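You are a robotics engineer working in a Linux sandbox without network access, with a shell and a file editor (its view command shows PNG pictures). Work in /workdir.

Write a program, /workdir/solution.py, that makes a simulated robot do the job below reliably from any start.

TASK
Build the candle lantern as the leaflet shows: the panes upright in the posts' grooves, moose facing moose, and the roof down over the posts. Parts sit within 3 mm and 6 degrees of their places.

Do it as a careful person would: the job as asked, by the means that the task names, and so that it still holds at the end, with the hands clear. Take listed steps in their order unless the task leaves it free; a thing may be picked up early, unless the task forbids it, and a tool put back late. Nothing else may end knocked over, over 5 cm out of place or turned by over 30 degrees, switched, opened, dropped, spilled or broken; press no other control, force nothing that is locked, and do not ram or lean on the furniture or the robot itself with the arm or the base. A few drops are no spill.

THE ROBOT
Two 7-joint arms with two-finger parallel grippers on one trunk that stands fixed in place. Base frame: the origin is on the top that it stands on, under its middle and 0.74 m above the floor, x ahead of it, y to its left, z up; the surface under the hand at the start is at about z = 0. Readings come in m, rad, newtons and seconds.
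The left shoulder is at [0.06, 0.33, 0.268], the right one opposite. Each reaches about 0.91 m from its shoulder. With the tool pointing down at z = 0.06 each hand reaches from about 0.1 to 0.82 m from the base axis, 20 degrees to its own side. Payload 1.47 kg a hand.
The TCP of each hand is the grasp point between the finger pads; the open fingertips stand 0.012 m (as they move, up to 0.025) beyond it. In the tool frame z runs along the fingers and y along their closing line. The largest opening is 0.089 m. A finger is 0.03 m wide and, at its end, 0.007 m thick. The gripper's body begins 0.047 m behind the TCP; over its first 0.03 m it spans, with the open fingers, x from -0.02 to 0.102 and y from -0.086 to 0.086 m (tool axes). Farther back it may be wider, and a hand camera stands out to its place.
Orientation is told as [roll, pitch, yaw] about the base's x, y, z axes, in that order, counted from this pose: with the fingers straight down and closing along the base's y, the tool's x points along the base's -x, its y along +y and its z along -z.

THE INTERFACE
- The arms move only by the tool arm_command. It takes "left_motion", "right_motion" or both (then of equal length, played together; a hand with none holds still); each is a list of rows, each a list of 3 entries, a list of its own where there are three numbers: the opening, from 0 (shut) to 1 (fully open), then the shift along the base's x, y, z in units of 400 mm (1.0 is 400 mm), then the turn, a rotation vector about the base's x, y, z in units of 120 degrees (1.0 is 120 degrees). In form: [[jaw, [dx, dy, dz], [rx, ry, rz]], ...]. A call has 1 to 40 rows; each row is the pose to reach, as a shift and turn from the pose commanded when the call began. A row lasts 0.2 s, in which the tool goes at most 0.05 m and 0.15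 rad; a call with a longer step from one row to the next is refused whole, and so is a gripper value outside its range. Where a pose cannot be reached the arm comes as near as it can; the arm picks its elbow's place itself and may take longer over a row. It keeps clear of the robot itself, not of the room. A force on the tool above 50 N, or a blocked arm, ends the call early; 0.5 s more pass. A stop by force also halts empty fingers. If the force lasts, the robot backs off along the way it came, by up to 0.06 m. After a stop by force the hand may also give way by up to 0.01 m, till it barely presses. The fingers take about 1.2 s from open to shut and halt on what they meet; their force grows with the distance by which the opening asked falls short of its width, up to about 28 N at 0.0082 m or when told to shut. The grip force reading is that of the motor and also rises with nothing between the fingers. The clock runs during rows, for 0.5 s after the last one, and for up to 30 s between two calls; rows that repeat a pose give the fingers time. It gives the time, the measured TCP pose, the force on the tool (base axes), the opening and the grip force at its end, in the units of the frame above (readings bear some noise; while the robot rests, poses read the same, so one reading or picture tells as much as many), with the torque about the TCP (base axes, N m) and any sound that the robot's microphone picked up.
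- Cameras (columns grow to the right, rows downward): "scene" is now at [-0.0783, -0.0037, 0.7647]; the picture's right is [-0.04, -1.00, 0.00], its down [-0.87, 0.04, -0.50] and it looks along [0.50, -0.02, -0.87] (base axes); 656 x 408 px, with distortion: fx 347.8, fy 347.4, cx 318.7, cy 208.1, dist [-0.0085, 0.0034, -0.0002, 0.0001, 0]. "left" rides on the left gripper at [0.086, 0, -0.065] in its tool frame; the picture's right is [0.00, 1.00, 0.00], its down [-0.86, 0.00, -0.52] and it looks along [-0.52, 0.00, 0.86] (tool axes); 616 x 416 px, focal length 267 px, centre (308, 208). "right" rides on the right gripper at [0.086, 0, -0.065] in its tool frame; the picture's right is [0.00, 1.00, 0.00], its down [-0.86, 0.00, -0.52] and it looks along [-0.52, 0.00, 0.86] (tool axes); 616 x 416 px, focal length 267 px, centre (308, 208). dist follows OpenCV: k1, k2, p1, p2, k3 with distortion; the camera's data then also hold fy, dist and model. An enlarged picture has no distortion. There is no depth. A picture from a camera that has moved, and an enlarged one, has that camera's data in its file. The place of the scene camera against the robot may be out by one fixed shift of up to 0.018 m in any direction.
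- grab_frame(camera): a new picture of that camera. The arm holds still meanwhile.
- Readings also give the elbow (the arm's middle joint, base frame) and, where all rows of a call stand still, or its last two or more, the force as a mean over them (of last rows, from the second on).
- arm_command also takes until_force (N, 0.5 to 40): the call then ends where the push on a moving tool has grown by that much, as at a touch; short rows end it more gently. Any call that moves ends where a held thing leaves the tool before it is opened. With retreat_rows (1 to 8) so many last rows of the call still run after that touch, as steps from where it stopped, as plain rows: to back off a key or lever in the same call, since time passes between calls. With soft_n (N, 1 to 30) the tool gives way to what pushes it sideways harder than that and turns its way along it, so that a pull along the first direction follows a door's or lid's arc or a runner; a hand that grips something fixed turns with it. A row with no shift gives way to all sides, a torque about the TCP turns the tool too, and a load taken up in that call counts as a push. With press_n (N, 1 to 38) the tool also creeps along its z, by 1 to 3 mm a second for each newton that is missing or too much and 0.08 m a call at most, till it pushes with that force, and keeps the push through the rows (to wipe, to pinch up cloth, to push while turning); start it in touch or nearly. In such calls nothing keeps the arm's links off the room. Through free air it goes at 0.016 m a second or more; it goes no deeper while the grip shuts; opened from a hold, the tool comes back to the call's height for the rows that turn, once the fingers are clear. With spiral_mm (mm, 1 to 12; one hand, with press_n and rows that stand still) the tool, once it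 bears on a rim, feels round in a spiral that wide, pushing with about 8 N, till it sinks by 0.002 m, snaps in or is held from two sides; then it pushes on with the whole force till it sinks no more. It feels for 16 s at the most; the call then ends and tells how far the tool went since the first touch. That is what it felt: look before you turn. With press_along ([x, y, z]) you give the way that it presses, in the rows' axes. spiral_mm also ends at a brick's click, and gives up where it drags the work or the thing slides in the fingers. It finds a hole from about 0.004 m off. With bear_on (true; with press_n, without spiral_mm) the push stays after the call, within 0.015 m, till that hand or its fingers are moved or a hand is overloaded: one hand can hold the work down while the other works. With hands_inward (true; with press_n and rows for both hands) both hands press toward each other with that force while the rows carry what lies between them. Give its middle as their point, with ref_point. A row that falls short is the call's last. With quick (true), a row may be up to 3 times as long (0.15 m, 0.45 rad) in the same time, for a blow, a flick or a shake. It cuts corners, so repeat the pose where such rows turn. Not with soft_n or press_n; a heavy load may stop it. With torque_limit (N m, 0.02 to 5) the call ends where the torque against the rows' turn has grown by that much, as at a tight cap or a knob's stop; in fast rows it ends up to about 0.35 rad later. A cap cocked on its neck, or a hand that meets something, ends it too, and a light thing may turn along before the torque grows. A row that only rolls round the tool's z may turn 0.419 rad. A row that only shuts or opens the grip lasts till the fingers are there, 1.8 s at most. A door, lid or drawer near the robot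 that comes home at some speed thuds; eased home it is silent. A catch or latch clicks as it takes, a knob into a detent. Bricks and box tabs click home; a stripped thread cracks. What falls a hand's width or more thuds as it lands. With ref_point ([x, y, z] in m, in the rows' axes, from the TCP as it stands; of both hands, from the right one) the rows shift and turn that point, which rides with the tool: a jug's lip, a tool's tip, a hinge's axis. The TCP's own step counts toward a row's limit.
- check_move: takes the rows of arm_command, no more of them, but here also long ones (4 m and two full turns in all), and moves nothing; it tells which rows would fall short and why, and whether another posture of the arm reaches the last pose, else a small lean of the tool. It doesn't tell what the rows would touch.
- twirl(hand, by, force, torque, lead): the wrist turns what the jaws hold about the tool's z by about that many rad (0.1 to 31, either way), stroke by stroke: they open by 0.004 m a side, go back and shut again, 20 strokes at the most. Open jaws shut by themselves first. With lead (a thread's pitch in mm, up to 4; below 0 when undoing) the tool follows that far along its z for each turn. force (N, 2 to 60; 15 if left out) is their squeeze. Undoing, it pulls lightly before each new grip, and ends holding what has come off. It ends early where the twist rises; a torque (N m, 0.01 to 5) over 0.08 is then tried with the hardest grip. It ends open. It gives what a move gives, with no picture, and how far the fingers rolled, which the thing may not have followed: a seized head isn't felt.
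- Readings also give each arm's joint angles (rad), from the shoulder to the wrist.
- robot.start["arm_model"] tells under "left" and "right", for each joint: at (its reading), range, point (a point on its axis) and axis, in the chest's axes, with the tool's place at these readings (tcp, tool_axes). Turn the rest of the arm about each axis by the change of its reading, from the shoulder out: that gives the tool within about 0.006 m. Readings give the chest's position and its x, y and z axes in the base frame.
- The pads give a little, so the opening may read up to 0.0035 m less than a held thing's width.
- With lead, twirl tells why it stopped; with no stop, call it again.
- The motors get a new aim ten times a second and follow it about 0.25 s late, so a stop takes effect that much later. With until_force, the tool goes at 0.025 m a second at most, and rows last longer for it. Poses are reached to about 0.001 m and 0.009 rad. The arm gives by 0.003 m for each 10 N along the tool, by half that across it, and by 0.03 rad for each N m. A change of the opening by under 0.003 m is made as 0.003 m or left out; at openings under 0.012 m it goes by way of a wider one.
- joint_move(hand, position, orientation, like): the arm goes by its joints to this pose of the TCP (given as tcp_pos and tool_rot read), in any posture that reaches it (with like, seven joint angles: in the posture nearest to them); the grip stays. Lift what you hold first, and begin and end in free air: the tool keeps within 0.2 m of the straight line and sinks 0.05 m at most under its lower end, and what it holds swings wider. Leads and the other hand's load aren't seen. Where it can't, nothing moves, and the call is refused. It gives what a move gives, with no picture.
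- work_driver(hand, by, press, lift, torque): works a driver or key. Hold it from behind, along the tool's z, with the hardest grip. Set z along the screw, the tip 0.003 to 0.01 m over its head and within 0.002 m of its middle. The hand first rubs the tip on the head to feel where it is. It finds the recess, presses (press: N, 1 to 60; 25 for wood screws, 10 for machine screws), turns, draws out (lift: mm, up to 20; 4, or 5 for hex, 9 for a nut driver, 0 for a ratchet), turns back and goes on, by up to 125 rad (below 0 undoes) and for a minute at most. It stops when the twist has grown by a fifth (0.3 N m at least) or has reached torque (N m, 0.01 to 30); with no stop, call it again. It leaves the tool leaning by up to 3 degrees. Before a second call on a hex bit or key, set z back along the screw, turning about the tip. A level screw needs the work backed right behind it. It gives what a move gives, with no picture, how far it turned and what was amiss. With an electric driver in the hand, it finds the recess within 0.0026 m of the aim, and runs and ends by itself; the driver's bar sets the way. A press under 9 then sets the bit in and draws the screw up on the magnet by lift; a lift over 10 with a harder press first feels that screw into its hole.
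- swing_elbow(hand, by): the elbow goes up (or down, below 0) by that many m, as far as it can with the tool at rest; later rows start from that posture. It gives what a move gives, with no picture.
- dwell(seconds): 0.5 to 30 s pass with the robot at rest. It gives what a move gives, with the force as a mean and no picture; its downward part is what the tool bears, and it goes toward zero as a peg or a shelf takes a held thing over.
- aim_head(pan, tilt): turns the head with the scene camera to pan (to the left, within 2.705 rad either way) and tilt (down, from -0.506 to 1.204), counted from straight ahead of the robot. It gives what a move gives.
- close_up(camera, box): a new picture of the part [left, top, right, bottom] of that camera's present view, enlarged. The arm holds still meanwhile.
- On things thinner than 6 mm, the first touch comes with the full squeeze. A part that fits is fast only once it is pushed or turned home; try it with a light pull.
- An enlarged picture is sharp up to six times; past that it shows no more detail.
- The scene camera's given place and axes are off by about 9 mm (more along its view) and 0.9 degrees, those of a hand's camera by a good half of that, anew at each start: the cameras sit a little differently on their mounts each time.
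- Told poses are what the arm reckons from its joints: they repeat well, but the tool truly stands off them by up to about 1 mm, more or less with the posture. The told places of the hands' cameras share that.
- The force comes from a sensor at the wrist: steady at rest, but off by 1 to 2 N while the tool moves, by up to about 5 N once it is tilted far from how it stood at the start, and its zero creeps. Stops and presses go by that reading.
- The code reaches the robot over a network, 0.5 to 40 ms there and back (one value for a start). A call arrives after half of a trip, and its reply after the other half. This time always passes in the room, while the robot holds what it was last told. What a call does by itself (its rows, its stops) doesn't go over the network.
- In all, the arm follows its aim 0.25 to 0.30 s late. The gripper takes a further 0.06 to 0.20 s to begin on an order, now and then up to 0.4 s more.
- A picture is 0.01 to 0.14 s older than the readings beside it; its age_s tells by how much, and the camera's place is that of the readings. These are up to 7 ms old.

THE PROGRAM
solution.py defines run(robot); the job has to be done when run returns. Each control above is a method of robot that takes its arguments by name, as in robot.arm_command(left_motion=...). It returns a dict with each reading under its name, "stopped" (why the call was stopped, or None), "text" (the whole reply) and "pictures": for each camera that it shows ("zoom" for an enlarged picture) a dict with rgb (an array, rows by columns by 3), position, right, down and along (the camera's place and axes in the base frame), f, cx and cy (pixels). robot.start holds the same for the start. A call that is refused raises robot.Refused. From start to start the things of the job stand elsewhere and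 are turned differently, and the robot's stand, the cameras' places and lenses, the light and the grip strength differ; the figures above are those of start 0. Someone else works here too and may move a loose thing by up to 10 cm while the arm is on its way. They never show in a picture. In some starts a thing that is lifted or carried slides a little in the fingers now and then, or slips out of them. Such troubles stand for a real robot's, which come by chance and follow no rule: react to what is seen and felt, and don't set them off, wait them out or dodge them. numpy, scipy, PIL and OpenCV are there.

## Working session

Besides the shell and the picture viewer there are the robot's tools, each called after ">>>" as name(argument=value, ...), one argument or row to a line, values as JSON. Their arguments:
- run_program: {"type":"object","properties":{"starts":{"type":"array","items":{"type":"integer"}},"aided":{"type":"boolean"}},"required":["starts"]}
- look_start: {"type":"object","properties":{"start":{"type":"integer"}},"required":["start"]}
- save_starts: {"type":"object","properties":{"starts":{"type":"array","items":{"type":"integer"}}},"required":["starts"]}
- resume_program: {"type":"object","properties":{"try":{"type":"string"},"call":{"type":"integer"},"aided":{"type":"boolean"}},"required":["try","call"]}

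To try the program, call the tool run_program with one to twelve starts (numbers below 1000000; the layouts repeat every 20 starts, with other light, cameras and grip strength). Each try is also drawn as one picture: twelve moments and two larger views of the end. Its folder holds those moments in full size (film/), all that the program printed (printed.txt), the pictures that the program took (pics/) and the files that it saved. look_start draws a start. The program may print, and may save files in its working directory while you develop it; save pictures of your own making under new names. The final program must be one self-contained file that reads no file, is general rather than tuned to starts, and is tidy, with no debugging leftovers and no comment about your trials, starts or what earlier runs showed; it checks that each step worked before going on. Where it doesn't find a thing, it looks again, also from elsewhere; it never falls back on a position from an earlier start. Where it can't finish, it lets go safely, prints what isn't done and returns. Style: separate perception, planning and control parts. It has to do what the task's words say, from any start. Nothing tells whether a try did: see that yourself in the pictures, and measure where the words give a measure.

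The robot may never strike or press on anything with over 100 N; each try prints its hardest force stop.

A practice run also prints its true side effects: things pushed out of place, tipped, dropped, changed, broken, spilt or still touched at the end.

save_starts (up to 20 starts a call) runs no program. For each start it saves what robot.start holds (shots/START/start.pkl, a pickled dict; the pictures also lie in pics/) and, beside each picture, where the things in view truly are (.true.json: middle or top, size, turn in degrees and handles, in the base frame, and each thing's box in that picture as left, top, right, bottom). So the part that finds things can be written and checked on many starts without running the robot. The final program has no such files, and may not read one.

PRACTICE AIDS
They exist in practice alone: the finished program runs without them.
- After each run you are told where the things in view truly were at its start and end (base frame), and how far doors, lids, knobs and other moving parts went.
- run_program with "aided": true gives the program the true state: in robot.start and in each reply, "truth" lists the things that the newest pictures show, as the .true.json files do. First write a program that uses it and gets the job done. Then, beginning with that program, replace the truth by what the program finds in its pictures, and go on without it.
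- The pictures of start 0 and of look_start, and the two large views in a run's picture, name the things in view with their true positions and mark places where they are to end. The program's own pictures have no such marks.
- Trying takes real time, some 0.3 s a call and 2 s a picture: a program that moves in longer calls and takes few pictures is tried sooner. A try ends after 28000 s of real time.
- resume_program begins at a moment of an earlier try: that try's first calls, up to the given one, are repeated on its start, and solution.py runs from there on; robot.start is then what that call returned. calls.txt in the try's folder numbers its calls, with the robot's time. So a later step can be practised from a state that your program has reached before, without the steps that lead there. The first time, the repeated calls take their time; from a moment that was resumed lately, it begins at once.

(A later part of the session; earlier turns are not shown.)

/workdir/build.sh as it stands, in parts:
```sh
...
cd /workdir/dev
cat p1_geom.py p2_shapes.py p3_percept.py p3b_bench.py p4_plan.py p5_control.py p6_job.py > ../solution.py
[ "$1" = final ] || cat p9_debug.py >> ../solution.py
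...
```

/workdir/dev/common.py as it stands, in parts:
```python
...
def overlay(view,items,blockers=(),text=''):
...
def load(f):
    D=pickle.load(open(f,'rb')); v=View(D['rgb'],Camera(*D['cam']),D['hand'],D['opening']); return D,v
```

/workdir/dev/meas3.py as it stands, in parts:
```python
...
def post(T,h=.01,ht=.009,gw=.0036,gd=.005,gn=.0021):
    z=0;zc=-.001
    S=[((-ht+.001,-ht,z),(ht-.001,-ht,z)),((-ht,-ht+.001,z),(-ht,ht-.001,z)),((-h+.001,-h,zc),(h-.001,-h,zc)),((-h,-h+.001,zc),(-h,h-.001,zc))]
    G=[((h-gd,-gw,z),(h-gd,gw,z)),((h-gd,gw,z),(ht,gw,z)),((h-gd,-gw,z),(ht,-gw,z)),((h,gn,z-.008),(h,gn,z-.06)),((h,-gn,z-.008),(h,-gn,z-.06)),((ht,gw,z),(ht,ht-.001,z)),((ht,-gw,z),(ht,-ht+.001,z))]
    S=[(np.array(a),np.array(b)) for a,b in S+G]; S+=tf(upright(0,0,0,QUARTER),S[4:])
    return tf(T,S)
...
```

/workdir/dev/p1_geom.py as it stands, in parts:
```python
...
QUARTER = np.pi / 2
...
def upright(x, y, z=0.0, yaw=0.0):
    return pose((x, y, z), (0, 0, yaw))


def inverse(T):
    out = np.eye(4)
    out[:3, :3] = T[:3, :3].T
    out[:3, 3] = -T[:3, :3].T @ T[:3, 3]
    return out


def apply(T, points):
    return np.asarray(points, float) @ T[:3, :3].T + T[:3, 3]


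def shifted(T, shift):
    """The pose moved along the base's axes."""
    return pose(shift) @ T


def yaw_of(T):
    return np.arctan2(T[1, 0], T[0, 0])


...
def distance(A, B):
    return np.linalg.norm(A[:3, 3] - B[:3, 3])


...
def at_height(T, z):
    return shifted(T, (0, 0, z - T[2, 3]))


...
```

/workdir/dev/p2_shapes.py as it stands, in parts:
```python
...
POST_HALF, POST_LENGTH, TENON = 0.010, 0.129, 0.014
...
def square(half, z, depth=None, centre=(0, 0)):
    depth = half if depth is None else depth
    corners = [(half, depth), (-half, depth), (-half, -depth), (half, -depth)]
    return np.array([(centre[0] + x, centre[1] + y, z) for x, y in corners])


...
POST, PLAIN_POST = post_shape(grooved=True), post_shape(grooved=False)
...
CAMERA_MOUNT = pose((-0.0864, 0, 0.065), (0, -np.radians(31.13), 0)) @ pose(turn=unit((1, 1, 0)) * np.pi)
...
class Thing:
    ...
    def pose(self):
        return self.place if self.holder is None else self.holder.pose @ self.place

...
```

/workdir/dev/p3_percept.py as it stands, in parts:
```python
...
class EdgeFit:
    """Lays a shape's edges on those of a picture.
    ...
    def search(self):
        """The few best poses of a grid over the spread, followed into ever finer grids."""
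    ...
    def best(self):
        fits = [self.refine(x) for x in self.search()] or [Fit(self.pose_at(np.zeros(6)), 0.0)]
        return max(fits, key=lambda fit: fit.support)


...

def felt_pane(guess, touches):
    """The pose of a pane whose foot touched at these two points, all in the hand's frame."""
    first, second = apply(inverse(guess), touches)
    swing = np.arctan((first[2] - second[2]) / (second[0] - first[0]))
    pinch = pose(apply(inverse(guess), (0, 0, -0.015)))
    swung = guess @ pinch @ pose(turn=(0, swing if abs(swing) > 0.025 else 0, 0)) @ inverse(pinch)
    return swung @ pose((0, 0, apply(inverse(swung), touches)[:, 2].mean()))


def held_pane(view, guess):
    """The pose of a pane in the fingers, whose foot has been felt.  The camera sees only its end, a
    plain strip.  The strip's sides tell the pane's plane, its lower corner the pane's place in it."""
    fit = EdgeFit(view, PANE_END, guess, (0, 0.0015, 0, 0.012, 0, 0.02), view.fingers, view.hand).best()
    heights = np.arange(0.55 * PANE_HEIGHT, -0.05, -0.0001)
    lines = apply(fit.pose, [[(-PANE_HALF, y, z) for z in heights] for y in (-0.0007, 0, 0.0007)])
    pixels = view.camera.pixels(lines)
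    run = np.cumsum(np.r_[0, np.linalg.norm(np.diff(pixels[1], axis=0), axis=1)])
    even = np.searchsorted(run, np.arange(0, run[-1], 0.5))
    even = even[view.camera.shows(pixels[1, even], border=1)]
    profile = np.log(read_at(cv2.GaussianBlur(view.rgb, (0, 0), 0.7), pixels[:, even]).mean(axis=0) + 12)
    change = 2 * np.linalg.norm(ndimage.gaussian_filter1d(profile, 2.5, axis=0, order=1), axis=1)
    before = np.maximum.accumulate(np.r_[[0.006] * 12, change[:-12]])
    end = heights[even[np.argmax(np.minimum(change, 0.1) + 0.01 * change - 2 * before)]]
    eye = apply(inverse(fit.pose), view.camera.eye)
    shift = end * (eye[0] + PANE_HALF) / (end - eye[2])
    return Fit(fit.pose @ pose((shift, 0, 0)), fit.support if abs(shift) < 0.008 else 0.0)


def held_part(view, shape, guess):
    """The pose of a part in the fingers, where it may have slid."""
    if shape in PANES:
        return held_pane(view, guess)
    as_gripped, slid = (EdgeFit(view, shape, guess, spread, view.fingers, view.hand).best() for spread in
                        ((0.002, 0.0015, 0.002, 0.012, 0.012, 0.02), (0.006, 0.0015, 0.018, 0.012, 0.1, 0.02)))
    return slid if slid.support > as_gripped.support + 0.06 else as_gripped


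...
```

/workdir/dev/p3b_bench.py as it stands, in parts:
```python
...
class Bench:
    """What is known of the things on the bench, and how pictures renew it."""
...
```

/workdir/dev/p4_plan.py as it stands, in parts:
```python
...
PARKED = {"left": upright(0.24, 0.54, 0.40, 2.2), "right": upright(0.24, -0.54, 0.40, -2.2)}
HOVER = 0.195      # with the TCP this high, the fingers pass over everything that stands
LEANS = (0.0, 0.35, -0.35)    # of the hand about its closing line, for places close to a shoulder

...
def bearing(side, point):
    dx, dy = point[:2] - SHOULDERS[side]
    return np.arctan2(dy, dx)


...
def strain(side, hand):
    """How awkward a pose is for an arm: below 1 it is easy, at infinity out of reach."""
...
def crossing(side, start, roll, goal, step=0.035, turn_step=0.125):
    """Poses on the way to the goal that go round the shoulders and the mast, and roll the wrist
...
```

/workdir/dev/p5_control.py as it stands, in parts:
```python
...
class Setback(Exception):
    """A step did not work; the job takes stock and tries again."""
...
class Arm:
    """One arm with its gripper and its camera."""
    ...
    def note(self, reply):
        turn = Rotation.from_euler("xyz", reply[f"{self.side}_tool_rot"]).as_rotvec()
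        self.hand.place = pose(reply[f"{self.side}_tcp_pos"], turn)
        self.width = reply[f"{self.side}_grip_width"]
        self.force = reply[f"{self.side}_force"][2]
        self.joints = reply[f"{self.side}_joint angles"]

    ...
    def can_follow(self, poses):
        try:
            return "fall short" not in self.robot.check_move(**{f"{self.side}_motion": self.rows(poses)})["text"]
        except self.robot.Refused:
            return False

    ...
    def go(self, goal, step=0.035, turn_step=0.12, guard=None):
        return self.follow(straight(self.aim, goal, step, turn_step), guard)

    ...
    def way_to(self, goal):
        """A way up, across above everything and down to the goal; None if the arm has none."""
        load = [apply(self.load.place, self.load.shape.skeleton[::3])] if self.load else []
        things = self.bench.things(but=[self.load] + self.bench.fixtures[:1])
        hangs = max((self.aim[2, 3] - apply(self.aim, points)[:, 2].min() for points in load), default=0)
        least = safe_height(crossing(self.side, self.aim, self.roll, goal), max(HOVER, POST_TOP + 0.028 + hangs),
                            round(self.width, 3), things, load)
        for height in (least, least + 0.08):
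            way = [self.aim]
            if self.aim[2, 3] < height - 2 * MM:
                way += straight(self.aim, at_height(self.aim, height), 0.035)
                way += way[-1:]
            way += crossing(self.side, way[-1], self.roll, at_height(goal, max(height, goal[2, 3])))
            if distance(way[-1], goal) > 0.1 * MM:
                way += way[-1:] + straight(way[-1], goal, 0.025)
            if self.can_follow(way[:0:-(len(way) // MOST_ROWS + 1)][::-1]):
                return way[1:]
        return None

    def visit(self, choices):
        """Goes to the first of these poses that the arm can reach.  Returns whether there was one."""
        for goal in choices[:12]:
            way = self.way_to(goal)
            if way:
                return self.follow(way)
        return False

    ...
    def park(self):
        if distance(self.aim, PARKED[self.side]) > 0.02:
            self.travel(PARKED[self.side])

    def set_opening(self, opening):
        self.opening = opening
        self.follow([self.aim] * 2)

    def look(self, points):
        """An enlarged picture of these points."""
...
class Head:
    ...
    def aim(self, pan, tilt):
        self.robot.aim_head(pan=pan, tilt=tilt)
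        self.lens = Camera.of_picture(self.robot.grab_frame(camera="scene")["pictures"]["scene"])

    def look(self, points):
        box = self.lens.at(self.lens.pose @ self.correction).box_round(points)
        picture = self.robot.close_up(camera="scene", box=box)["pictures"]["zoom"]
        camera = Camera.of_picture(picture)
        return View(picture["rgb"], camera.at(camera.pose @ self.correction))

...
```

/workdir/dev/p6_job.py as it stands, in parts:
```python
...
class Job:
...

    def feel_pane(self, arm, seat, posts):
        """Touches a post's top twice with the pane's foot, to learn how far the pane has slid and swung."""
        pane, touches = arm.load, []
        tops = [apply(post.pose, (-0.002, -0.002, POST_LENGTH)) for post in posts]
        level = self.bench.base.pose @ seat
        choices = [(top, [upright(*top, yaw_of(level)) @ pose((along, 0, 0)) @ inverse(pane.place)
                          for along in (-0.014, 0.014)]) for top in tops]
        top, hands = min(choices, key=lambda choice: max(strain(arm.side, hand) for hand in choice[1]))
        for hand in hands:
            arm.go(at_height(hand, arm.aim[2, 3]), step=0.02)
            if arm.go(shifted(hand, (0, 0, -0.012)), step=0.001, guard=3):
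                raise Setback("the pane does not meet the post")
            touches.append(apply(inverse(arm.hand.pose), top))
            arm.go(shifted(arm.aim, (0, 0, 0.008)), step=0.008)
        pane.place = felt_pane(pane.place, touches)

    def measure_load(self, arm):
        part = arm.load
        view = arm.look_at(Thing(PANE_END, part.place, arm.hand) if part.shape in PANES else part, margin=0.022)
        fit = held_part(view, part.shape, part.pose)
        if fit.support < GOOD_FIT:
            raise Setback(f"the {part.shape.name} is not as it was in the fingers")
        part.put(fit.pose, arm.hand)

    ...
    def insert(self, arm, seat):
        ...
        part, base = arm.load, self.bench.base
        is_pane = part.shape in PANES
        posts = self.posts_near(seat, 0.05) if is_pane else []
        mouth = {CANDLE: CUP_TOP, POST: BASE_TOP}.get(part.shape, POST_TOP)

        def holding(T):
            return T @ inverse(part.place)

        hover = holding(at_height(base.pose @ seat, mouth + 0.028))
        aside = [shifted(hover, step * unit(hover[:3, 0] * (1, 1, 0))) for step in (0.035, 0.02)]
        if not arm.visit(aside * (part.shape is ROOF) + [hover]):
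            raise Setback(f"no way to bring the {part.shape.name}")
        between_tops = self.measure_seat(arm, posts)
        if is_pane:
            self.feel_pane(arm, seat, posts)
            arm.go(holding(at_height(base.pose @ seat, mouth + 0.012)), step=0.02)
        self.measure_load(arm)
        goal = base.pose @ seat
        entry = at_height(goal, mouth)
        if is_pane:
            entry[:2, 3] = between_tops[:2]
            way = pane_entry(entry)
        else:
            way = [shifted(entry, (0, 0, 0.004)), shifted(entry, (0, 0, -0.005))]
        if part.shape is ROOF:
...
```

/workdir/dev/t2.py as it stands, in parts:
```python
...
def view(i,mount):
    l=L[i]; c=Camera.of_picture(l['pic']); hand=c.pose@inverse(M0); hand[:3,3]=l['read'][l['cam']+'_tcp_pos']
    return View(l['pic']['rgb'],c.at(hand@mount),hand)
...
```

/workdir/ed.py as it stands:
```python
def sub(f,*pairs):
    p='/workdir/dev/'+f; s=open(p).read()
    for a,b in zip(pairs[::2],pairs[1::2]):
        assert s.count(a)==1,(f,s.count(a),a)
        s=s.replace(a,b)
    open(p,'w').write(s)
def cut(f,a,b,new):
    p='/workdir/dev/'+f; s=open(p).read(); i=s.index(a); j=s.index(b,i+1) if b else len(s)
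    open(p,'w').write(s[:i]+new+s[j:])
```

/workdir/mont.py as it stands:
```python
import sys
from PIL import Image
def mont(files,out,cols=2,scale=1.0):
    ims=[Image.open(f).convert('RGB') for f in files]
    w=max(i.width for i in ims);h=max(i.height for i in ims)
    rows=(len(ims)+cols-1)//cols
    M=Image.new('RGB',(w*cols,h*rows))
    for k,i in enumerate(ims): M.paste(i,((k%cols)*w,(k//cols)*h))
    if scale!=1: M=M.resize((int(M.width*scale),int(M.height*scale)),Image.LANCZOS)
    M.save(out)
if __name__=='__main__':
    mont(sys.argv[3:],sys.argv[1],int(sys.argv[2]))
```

```bash
cd /workdir; W=180 ./ctx 019_start49 'SETBACK the candle slip' 6 0; echo; ./lg 019_start42 'fit v[0-9]+ lantern|inserted|TOUCH|swing|SHORT' | awk '/lantern/{print $2,$5,$6,$7,$8,$9,$10; next}{print}' | sed -E 's/^[0-9]+ //' | cut -c1-110 | awk '!/lantern/ || $4!=p {print} /lantern/{p=$4}' | head -60; W=170 ./ctx 019_start22 'SETBACK' 12 0
```

```text
c65 FIT right 
c65 CHOOSE 
c66 plan 1.40 right [482.7 -90.3 77. ] y-45.2 r[-1. 4.] [358. 60.8 73.9] y-142.3 r[1. -2.]
c66 INSERT right 
c68 r 25 [479.8 -87.4 215.3] [0.003, 0.0, -0.815] F [-0.2, -0.1, 0.4] w 0.0 STOP stopped in row 6 (right hand): the held thing left the tool; the commanded pose is now the measured
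c68 TEXT heard: thud
c68 SETBACK the candle slipped out of the fingers

c57 lantern s0.96 n343 [172.9 181.7 0.
 79 c60 l 6 g6 t76.8 [173.4 181.3 88.1] [-0.002, 0.002, 1.965] F [0.1, -0.4, -0.6] w 0.036 SHORT
 83 c62 swing_elbow None
 85 c63 swing_elbow None
c66 lantern s0.96 n342 [173. 182. 0.]
 96 c70 inserted True [0.2 -0.2 22.1] y-30.0 r[0. -1.]
c75 lantern s0.98 n379 [173.5 182.1 0.
c90 lantern s0.90 n426 [173.1 182.1 0.
 126 c94 inserted False [-46.6 -45.9 32.6] y0.0 r[1. 3.]
c97 lantern s0.95 n420 [171.5 184.1 0.
 138 c101 inserted True [-45.7 -46.5 7.9] y-0.3 r[-1. -1.]
c106 lantern s0.92 n473 [171.6 184.1 0.
c121 lantern s0.95 n517 [171.2 183.8 0.
 170 c125 inserted True [46.6 -46.4 7.9] y89.8 r[-1. -5.]
c130 lantern s0.94 n621 [171.8 183.7 0.
c146 lantern s0.89 n576 [171.5 183.8 0.
 213 c150 inserted True [-45.8 45.5 8.1] y-89.9 r[-2. -3.]
c155 lantern s0.94 n633 [172. 183.9 0.
c230 lantern s0.87 n727 [171.7 183.3 0.
 286 c234 inserted True [46.6 45.6 8.1] y-179.8 
c239 lantern s0.96 n713 [172.5 184. 0.
c254 lantern s0.88 n715 [172.2 183.9 0.
 352 c268 inserted True [-0.4 -46.2 22. ] y0.0 r[1. 1.]
c273 lantern s0.94 n573 [171.9 183.7 0.
c304 lantern s0.87 n653 [171.8 183.6 0.
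 434 c318 inserted True [0.2 45.8 21.9] y-179.9 r[-1. 0.]
c323 lantern s0.76 n668 [172. 184. 0.]
c338 lantern s0.80 n632 [172.1 183.8 0.
 503 c352 inserted True [-46.6 -0.5 21.9] y89.9 r[0. 1.]
c357 lantern s0.82 n518 [172.2 183.6 0.
c372 lantern s0.85 n513 [171.7 183.9 0.
 573 c386 inserted True [46. -0.5 21.8] y90.1 
c391 lantern s0.81 n393 [171.8 183.7 0.
c394 lantern s0.91 n61 [170.9 184.1 0.
c409 lantern s0.77 n98 [171.9 183.7 0.
 610 c414 inserted True [-0.3 0.3 126.2] y-90.3 r[1. 4.]
c419 lantern s0.81 n109 [171.7 184. 0.
c353 fit v56 post s0.86 n66 [164.6 245.2 8. ] y-127.2 r[-1. 2.] d [0. -0. -0.] [-1. -3. 2.]
c353 FEEL_PANE left 
c354 l 4 [251.7 181.4 264.6] [0.003, 0.005, 2.492] F [-0.2, 0.3, -0.7] w 0.0029 
c355 l 40 g3 [252. 181.3 236.3] [0.002, 0.003, 2.492] F [-0.1, 0.1, 0.3] w 0.0029 TOUCH row 32
c356 l 2 [251. 181.5 244.3] [0.002, 0.005, 2.492] F [-0.1, 0.0, -0.7] w 0.0029 
c357 l 2 [228.5 198.7 243.5] [-0.005, -0.002, 2.491] F [-0.1, -0.1, -0.9] w 0.0029 
c358 l 20 g3 [229.4 197.9 236.5] [-0.005, 0.0, 2.492] F [-0.1, 0.1, 0.2] w 0.0029 TOUCH row 12
c359 l 2 [229.1 198.3 244.7] [-0.005, 0.0, 2.492] F [-0.1, 0.1, -0.6] w 0.0029 
c359 grip [-0. -0. -99.4] y0.0 r[0. -2.]
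c360 l 2 [200.4 217.8 247.9] [0.004, 0.005, 2.492] F [0.1, 0.1, -0.5] w 0.0029 
c360 MEASURE_LOAD left
c361 fit v57 pane end s0.85 n50 [200.5 217. 148.5] y142.9 r[-9. 3.] d [0. -0.3 0. ] [5. 0. 2.]
c361 SETBACK the pine pane is not as it was in the fingers
```

```bash
cd /workdir; W=150 ./ctx 019_start42 'inserted False' 16 0; python3 mont.py m1.png 2 runs/019_start22/v057.png runs/019_start22/v060.png && echo ok;  W=130 ./ctx 019_start22 'SETBACK' 0 40 | grep -E 'fit v|grip'
```

```text
c84 fit v21 post s0.98 n175 [444. 225.6 10. ] y14.8  d [-0.1 0.2 0. ] [0. 0. 0.]
c85 l 2 [443.2 225.4 121.8] [0.0, 0.002, 1.829] F [0.2, 0.0, -0.1] w 0.0202 
c86 l 5 [443.6 225.6 146.6] [0.002, 0.004, 1.829] F [0.2, -0.4, -0.6] w 0.0202 
c86 FIT left 
c86 CHOOSE 
c87 plan 0.11 left [443.6 225.6 146.6] y104.8 r[-4. 1.] [182. 117.6 119.8] y142.5 r[-1. -2.]
c87 INSERT left 
c89 l 20 [181.3 118. 161.8] [0.005, 0.002, 2.489] F [0.0, 0.0, -0.3] w 0.0202 
c90 fit v22 lantern s0.90 n426 [173.1 182.1 0. ] y52.6  d [-0.2 0.4 0. ] [0. 0. 1.]
c90 MEASURE_LOAD left
c91 fit v23 post s0.56 n113 [180.3 117.7 50.8] y52.5 r[-5. 7.] d [0.3 -0. 0.8] [4. -1. 0.]
c91 fit v23 post s0.63 n108 [184.8 114.5 32.6] y52.5 r[-41. -48.] d [2.1 0.2 -17.6] [-1. 64. -1.]
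c91 grip [-4.8 0.1 -129.2] y-90.0 r[-1. 62.]
c92 l 2 g4 [184.3 116.1 155.6] [0.005, -0.061, 2.489] F [0.5, -0.9, 0.2] w 0.0202 
c93 l 7 g6 [184.4 115.7 149.9] [0.003, -0.065, 2.489] F [0.0, 0.0, -0.2] w 0.0202 TOUCH row 7
c94 l 2 [184.2 115.7 161.8] [0.004, -0.063, 2.489] F [0.3, 0.0, -0.6] w 0.0202 
c94 inserted False [-46.6 -45.9 32.6] y0.0 r[1. 3.]
ok
c364 fit v58 base s0.85 n330 [172.2 179.7 0. ] y53.4  d [1.5 -2.4 0. ] [0. 0. -68.]
c364 fit v58 roof s0.92 n104 [197.8 -163.9 0. ] y55.5  d [-5.3 -1.6 0. ] [0. 0. 79.]
c364 fit v58 roof s0.40 n115 [205.9 -185.2 0. ] y6.7  d [6. -0.4 0. ] [0. 0. -54.]
c364 fit v58 roof s0.34 n115 [187.9 -160. 0. ] y39.6  d [11.2 -10. 0. ] [0. 0. 40.]
c364 fit v58 roof s0.42 n111 [232.3 -152.5 0. ] y3.6  d [5.9 2.3 0. ] [0. 0. -107.]
c368 fit v59 lantern s0.79 n561 [173.3 180.6 0. ] y52.7  d [-0.2 -0. 0. ] [0. 0. 1.]
c368 fit v59 post s0.84 n91 [237.7 189.3 8. ] y142.8  d [0. -0. -0.] [-0. -0. 1.]
c368 fit v59 post s0.83 n66 [164.5 245. 8. ] y-127.2 r[-3. 2.] d [0. 0. -0.] [0. -4. 2.]
c374 grip [-0. -0. -99.4] y0.0 r[0. -2.]
c376 fit v60 pane end s0.76 n50 [201.3 217. 148.7] y142.6 r[-2. 0.] d [-0. 0. 0.] [1. -0. -0.]
c376 grip [2.2 0.1 -99.4] y-0.0 r[1. -2.]
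c387 fit v61 lantern s0.81 n402 [174.6 181.3 0. ] y52.7  d [1.3 -0.7 0. ] [0. 0. 0.]
```

View /workdir/m1.png

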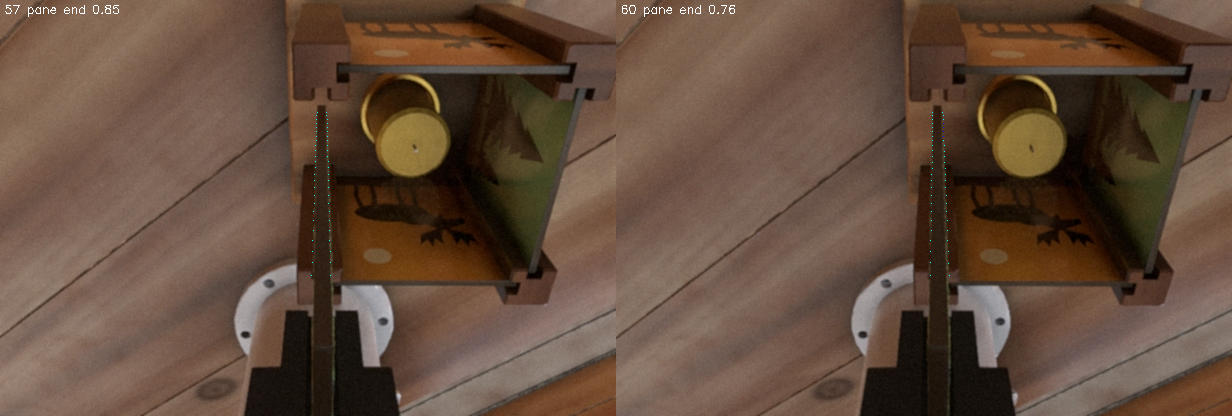

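```bash
cd /workdir; python3 - <<'E'
exec(open('dev/common.py').read())
ims=[]
for f in ('runs/019_start42/v023_1.pkl','runs/019_start42/v025_1.pkl'):
    D,v=load(f); print(D['name']); im=overlay(v,[(POST,D['guess'])],v.fingers)
    ims.append(cv2.resize(np.hstack([v.rgb.astype(np.uint8)[:,220:400],im[:,220:400]]),None,fx=2,fy=2,interpolation=cv2.INTER_CUBIC))
Image.fromarray(np.hstack(ims)).save('m1.png'); print('ok')
E
grep -h -A3 MEASURE_LOAD runs/01[79]_*/log.txt | grep -E 'fit v[0-9]+ post' | awk '{print $6}' | paste - - | sed 's/s//g' | awk '{print $1}' | sort | awk '{a[NR]=$1} END{print NR, a[1],a[2],a[3],a[4],a[5],a[6],a[int(NR/10)],a[int(NR/2)]}'
```

```text
post
post
ok
81 0.56 0.57 0.58 0.62 0.84 0.85 0.88 0.97
```

View /workdir/m1.png

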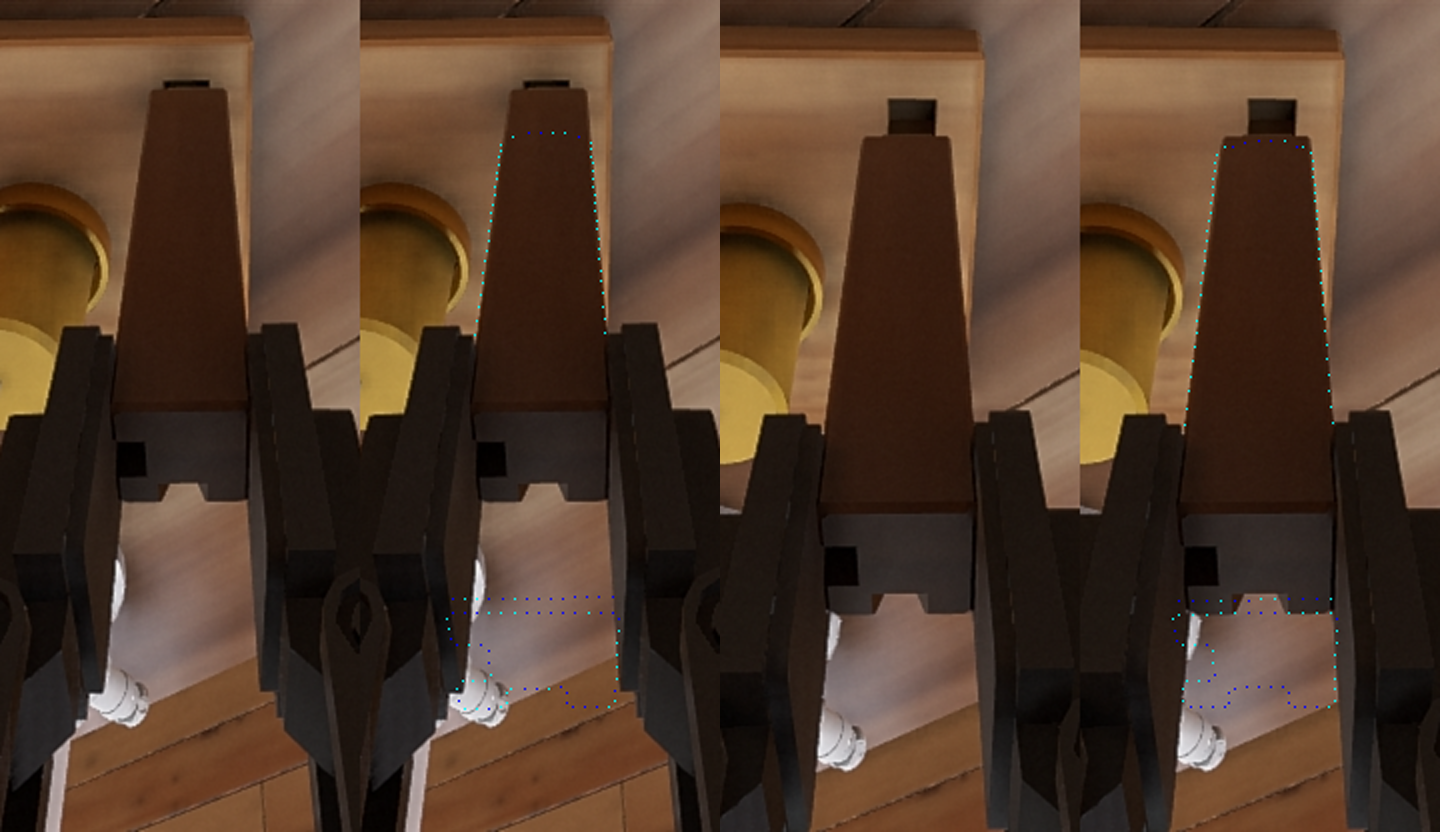

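```bash
cd /workdir; python3 - <<'E'
import glob,re,numpy as np
nom={'candle':-52,'post':-112,'pane':-100,'roof':-66}
for f in sorted(glob.glob('runs/01[3479]_*/log.txt')):
    L=open(f).read().split('\n'); out=[]; name=None;k=0
    for i,l in enumerate(L):
        m=re.search(r'PICK \w+ (.*?) ?$',l)
        if m: name=m.group(1).split()[-1];k+=1
        if ' grip ' in l:
            v=lambda s,k=0:np.array(re.findall(r'\[([^\]]*)\]',s)[k].split(),float)
            p=v(l); r=v(l,1); d=p[2]-nom[name]
            s='%d%s x%.0f z%.0f sw%.0f'%(k,name,p[0],d,r[1])
            if (abs(d)>2.5 or abs(r[1])>20) and not (out and out[-1].split()[0::2]==s.split()[0::2]): out.append(s)
    if out: print(f[5:16],*out,sep=' | ')
E
W=150 ./ctx 019_start42 'inserted False' 0 10 | grep 'fit v'
```

```text
013_start2/ | 10roof x-22 z4 sw338
013_start3/ | 1candle x20 z0 sw-349 | 4post x-1 z-3 sw5 | 10roof x-25 z2 sw342
013_start4/ | 10roof x-22 z5 sw345
013_start9/ | 8pane x2 z3 sw16
014_start21 | 6pane x0 z-13 sw-4 | 7pane x-0 z-5 sw-0 | 8pane x-0 z-13 sw-6
014_start23 | 1candle x19 z-0 sw-342 | 7pane x0 z-23 sw-9 | 9pane x-1 z-18 sw0 | 10roof x-22 z4 sw341
014_start25 | 1candle x-18 z3 sw342
014_start27 | 3post x-2 z-9 sw-2
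017_start24 | 10roof x-23 z5 sw346
017_start25 | 1candle x-18 z3 sw343 | 6pane x-0 z-6 sw-0
017_start29 | 7pane x1 z-3 sw-2
017_start43 | 1candle x18 z3 sw-341 | 3post x-0 z-3 sw5 | 7pane x-2 z-5 sw-2 | 10roof x-30 z-14 sw342
017_start46 | 7pane x-0 z-5 sw2 | 9pane x0 z-4 sw-2 | 10roof x-23 z4 sw343
017_start48 | 7pane x0 z-4 sw-5 | 10roof x-0 z-4 sw0
017_start9/ | 3post x-0 z-14 sw-0 | 4post x1 z-24 sw-6
019_start22 | 10roof x-23 z4 sw338
019_start42 | 2post x-5 z-17 sw62 | 2post x-2 z-29 sw15 | 6pane x-0 z-4 sw-2 | 10roof x-22 z4 sw341
019_start44 | 7pane x0 z-3 sw-1 | 10roof x-24 z6 sw346
019_start45 | 1candle x-17 z3 sw344 | 3post x1 z-3 sw3 | 7pane x1 z-7 sw-4 | 8pane x-0 z-10 sw-0
019_start60 | 10roof x-22 z5 sw346
019_start61 | 10roof x0 z-3 sw-1
019_start62 | 8pane x20 z-12 sw-197 | 8pane x17 z-13 sw-197 | 8pane x-3 z-20 sw-1 | 10roof x-23 z4 sw342
019_start67 | 6pane x0 z-6 sw-0 | 9pane x1 z-10 sw-3 | 10roof x-1 z-4 sw3
c97 fit v24 lantern s0.95 n420 [171.5 184.1 0. ] y51.0  d [0.6 2.5 0. ] [0. 0. -28.]
c98 fit v25 post s0.58 n122 [180.9 118.7 50.9] y52.6 r[2. 2.] d [0.8 0.1 1.2] [1. -0. 1.]
c98 fit v25 post s1.00 n116 [178.3 120.7 37.6] y52.5 r[30. 39.] d [-2.7 0. -12.1] [2. -46. -2.]
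```

```bash
cd /workdir; python3 - <<'E'
from ed import *
sub('p3_percept.py','''    as_gripped, slid = (EdgeFit(view, shape, guess, spread, view.fingers, view.hand).best() for spread in
                        ((0.002, 0.0015, 0.002, 0.012, 0.012, 0.02), (0.006, 0.0015, 0.018, 0.012, 0.1, 0.02)))
''','''    frame = upright(*view.hand[:3, 3], yaw_of(view.hand))
    as_gripped = EdgeFit(view, shape, guess, (0.002, 0.0015, 0.002, 0.012, 0.012, 0.02), view.fingers, frame).best()
    slid = EdgeFit(view, shape, shifted(guess, (0, 0, -0.013)), (0.006, 0.0015, 0.022, 0.012, 0.1, 0.02),
                   view.fingers, frame).best()
''')
cut('p3_percept.py','def felt_pane','def held_pane','''def felt_pane(guess, touches):
    """The pose of a pane whose foot touched at these two points, all in the hand's frame, and
    whether it was level."""
    first, second = apply(inverse(guess), touches)
    swing = np.arctan((first[2] - second[2]) / (second[0] - first[0]))
    level = abs(swing) < 0.025
    pinch = pose(apply(inverse(guess), (0, 0, -0.015)))
    swung = guess if level else guess @ pinch @ pose(turn=(0, swing, 0)) @ inverse(pinch)
    return swung @ pose((0, 0, apply(inverse(swung), touches)[:, 2].mean())), level


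''')
cut('p6_job.py','    def feel_pane','    def measure_load','''    def feel_pane(self, arm, seat, posts):
        """Touches a post's top twice with the pane's foot, to learn how far the pane has slid and
        swung.  Returns whether it hung level."""
        pane, touches, yaw = arm.load, [], yaw_of(self.bench.base.pose @ seat)
        tops = [apply(post.pose, (-0.002, -0.002, POST_LENGTH)) for post in posts]
        choices = [(top, [upright(*top, yaw) @ pose((along, 0, 0)) @ inverse(pane.place) for along in (-0.014, 0.014)])
                   for top in tops]
        top, hands = min(choices, key=lambda choice: max(strain(arm.side, hand) for hand in choice[1]))
        for hand in hands:
            arm.go(at_height(hand, arm.aim[2, 3]), step=0.02)
            if arm.go(shifted(hand, (0, 0, -0.012)), step=0.001, guard=3):
                raise Setback("the pane does not meet the post")
            touches.append(apply(inverse(arm.hand.pose), top))
            arm.go(shifted(arm.aim, (0, 0, 0.018)), step=0.01)
        pane.place, level = felt_pane(pane.place, touches)
        return level

''')
sub('p6_job.py','''            self.feel_pane(arm, seat, posts)
            arm.go(holding(at_height(base.pose @ seat, mouth + 0.012)), step=0.02)
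''','''            if not any(self.feel_pane(arm, seat, posts) for _ in range(3)):
                raise Setback("the pane keeps moving in the fingers")
            arm.go(holding(at_height(base.pose @ seat, mouth + 0.03)), step=0.02)
''','mouth + 0.028))','mouth + SLIDE_ROOM))')
sub('p5_control.py','POST_TOP + 0.028 + hangs','POST_TOP + SLIDE_ROOM + hangs')
sub('p4_plan.py','LEANS = (','SLIDE_ROOM = 0.04  # a part can slide this far down in the fingers before it falls\nLEANS = (')
E
cd dev; cat p1_geom.py p2_shapes.py p3_percept.py p3b_bench.py p4_plan.py p5_control.py > ../solution.py; cat >> ../solution.py <<'E'
def rpy(T): return Rotation.from_matrix(T[:3,:3]).as_euler('xyz').tolist()
def run(robot):
    np.set_printoptions(suppress=True,precision=2,linewidth=200)
    b=Bench(); A=Arm(robot,'left',b); B=Arm(robot,'right',b)
    A.park(); B.park(); home=A.joints; print('home',home)
    P=np.array([0.34,-0.10,0.29]); rad=bearing('left',P)
    def jm(T,**k):
        try: r=robot.joint_move(hand='left',position=T[:3,3].tolist(),orientation=rpy(T),**k)
        except robot.Refused as e: print('   refused',str(e)[:150]); return False
        A.note(r); A.aim=A.hand.pose; print('   ok t',r['t'],r['stopped'],np.array(A.joints),r['left_elbow'],round(distance(T,A.aim),4)); return True
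    n=0
    for cam,az in ((0,0),(0,.5),(1,0),(1,.5),(1,-.4),(1,.9)):
        print('camera',('up','down')[cam],'az',az)
        # hand z points back to the shoulder
        T=upright(*P,rad+az)@pose(turn=(0,-QUARTER,0))@upright(0,0,0,np.pi*(1-cam))
        print('   camera z',(T@CAMERA_MOUNT)[2,3].round(3))
        if not jm(T): continue
        if az in(0,.5) :
          for name,wA,wB,back in (('post',.02,.04,.015),('pane',.081,.024,.013)):
            A.set_opening(wA); B.opening=wB; axis=apply(T,(0,0,-back)); 
            for turn in range(4):
                H=upright(axis[0],axis[1],0.43,rad+az+turn*QUARTER); 
                if not np.isfinite(strain('right',H)): continue
                way=crossing('right',B.aim,B.roll,H,.15,.7)
                res=''
                for dz in (.12,.10,.08,.07,.06,.05,.04,.03):
                    res+='.' if B.can_follow(way+[at_height(H,P[2]+dz)]) else 'X'
                print('   ',name,'turn',turn,res)
          if n<2 and az==0 or n==1:
            H=upright(P[0],P[1]-.06,0.43,rad+az+np.pi+.8*n)
            if B.visit([H]):
                for w in (0.0888,0.02):
                    A.set_opening(w); v=B.look(apply(T,square(.12,.05))); import pickle; pickle.dump((v.rgb.astype(np.uint8),v.camera.pose,v.camera.f,v.camera.centre,v.camera.size,A.hand.pose,w),open('hand%d_%d.pkl'%(n,w*1000),'wb'))
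                B.park()
            n+=1
        jm(PARKED['left'],like=home)
E
```

```text
(no output)
```

>>> run_program(
  starts=[0],
  aided=true,
)

```text
start 0: the program ran to its end; ended at 91 s after 264 calls; force stops 0; side effects: none; picture: runs/020_start0/film.png
truly, at the start (base frame, m): lantern base middle [0.344, -0.007, 0.017], turned 77.0 degrees; pillar candle middle [0.524, 0.261, 0.03], turned 84.0 degrees; grooved post middle [0.3, 0.28, 0.075], turned -59.0 degrees; grooved post middle [0.351, 0.311, 0.075], turned 31.0 degrees; grooved post middle [0.331, 0.229, 0.075], turned 31.0 degrees; grooved post middle [0.382, 0.26, 0.075], turned -149.0 degrees; moose pane middle [0.387, -0.234, 0.062], turned -66.0 degrees; pine pane middle [0.427, -0.325, 0.062], turned -66.0 degrees; moose pane middle [0.478, -0.303, 0.062], turned -66.0 degrees; pine pane middle [0.438, -0.211, 0.062], turned -66.0 degrees; copper roof middle [0.231, -0.232, 0.035], turned 81.0 degrees; pane block middle [0.432, -0.268, 0.012], turned -66.0 degrees; lantern leaflet middle [0.641, 0.01, 0.133], turned -89.0 degrees; post block middle [0.341, 0.27, 0.012], turned -59.0 degrees
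truly, at the end (base frame, m): lantern base middle [0.344, -0.007, 0.017], turned 77.0 degrees; pillar candle middle [0.524, 0.261, 0.03], turned 84.0 degrees; grooved post middle [0.3, 0.28, 0.075], turned -59.0 degrees; grooved post middle [0.351, 0.311, 0.075], turned 31.0 degrees; grooved post middle [0.331, 0.229, 0.075], turned 31.0 degrees; grooved post middle [0.382, 0.26, 0.075], turned -149.0 degrees; moose pane middle [0.387, -0.234, 0.062], turned -66.0 degrees; pine pane middle [0.427, -0.325, 0.062], turned -66.0 degrees; moose pane middle [0.478, -0.303, 0.062], turned -66.0 degrees; pine pane middle [0.438, -0.211, 0.062], turned -66.0 degrees; copper roof middle [0.231, -0.232, 0.035], turned 81.0 degrees; pressure gauge middle [0.276, 0.64, 0.021], turned -90.0 degrees; filter pad middle [0.451, 0.537, 0.071], turned -90.0 degrees; hollow frame middle [0.451, 0.572, 0.071], turned -90.0 degrees; end plate middle [0.451, 0.502, 0.071], turned -90.0 degrees; filter pad middle [0.451, 0.607, 0.071], turned -90.0 degrees
home [-0.094, -0.749, -0.44, 2.091, -0.291, 1.742, -1.419]
camera up az 0
   camera z 0.376
solution.py:1393: UserWarning: Gimbal lock detected. Setting third angle to zero since it is not possible to uniquely determine all angles.
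  if not jm(T): continue
   ok t 12.9 None [-0.34 -1.18  1.42  2.67  3.06  0.88 -1.93] [-0.175, 0.1911, 0.3873] 0.0008
    post turn 0 ........
    post turn 2 ........
    post turn 3 ........
    pane turn 0 ........
    pane turn 2 ........
    pane turn 3 ........
   ok t 32.3 None [-0.09 -0.75 -0.44  2.09 -0.29  1.74 -1.42] [-0.1062, 0.3371, 0.5149] 0.0002
camera up az 0.5
   camera z 0.376
   ok t 37.3 None [ 2.43 -0.35 -1.11  2.62 -2.31  1.34  2.43] [0.1508, 0.346, 0.551] 0.0005
    post turn 0 ........
    post turn 1 ........
    post turn 2 ........
    post turn 3 ........
    pane turn 0 ........
    pane turn 1 ........
    pane turn 2 ........
    pane turn 3 ........
   ok t 56.3 None [-0.09 -0.75 -0.44  2.09 -0.3   1.74 -1.42] [-0.1069, 0.3369, 0.5141] 0.0002
camera down az 0
   camera z 0.204
   ok t 60.8 None [-0.34 -1.18  1.42  2.67  3.06  0.87  1.21] [-0.175, 0.1919, 0.3878] 0.0012
    post turn 0 ........
    post turn 2 ........
    post turn 3 ........
    pane turn 0 ........
    pane turn 2 ........
    pane turn 3 ........
   ok t 68.4 None [-0.09 -0.75 -0.44  2.09 -0.3   1.74 -1.42] [-0.1069, 0.336, 0.515] 0.0008
camera down az 0.5
   camera z 0.204
   ok t 71.3 None [ 1.28 -0.14  0.01  2.58 -2.21  1.1  -0.54] [0.0621, 0.321, 0.5661] 0.0007
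    post turn 0 ........
    post turn 1 ........
    post turn 2 ........
    post turn 3 ........
    pane turn 0 ........
    pane turn 1 ........
    pane turn 2 ........
    pane turn 3 ........
   ok t 78.4 None [-0.09 -0.75 -0.44  2.09 -0.3   1.74 -1.41] [-0.107, 0.337, 0.5149] 0.0004
camera down az -0.4
   camera z 0.204
   ok t 82.2 None [ 0.93 -0.19 -0.17  2.61  2.37  0.99  0.45] [0.065, 0.3381, 0.566] 0.0003
   ok t 85.9 None [-0.09 -0.75 -0.44  2.09 -0.3   1.75 -1.42] [-0.1071, 0.338, 0.5141] 0.0011
camera down az 0.9
   camera z 0.204
   ok t 88.4 None [ 0.86  0.1   0.62  2.34 -1.75  1.49 -0.71] [0.0841, 0.2552, 0.5551] 0.0009
   ok t 90.8 None [-0.09 -0.75 -0.44  2.09 -0.29  1.75 -1.42] [-0.1071, 0.3371, 0.5151] 0.0004
```

```bash
cd /workdir; ls; wc -l dev/p*.py; cat build.sh; ls runs | tail -30
```

```text
build.sh
ctx
dev
ed.py
lg
m1.png
m2.png
m3.png
m4.png
m5.png
mont.py
pics
runs
shots
solution.py
start0
  131 dev/p1_geom.py
  281 dev/p2_shapes.py
  411 dev/p3_percept.py
  129 dev/p3b_bench.py
  236 dev/p4_plan.py
  188 dev/p5_control.py
  352 dev/p6_job.py
   82 dev/p9_debug.py
 1810 total
#!/bin/bash
cd /workdir/dev
cat p1_geom.py p2_shapes.py p3_percept.py p3b_bench.py p4_plan.py p5_control.py p6_job.py > ../solution.py
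[ "$1" = final ] || cat p9_debug.py >> ../solution.py
python3 -c "import ast;ast.parse(open('/workdir/solution.py').read())"
014_start26
014_start27
014_start28
014_start29
015_start22
016_start22
017_start20
017_start22
017_start24
017_start25
017_start29
017_start40
017_start41
017_start43
017_start46
017_start47
017_start48
017_start9
018_start22
019_start22
019_start42
019_start44
019_start45
019_start47
019_start49
019_start60
019_start61
019_start62
019_start67
020_start0
```

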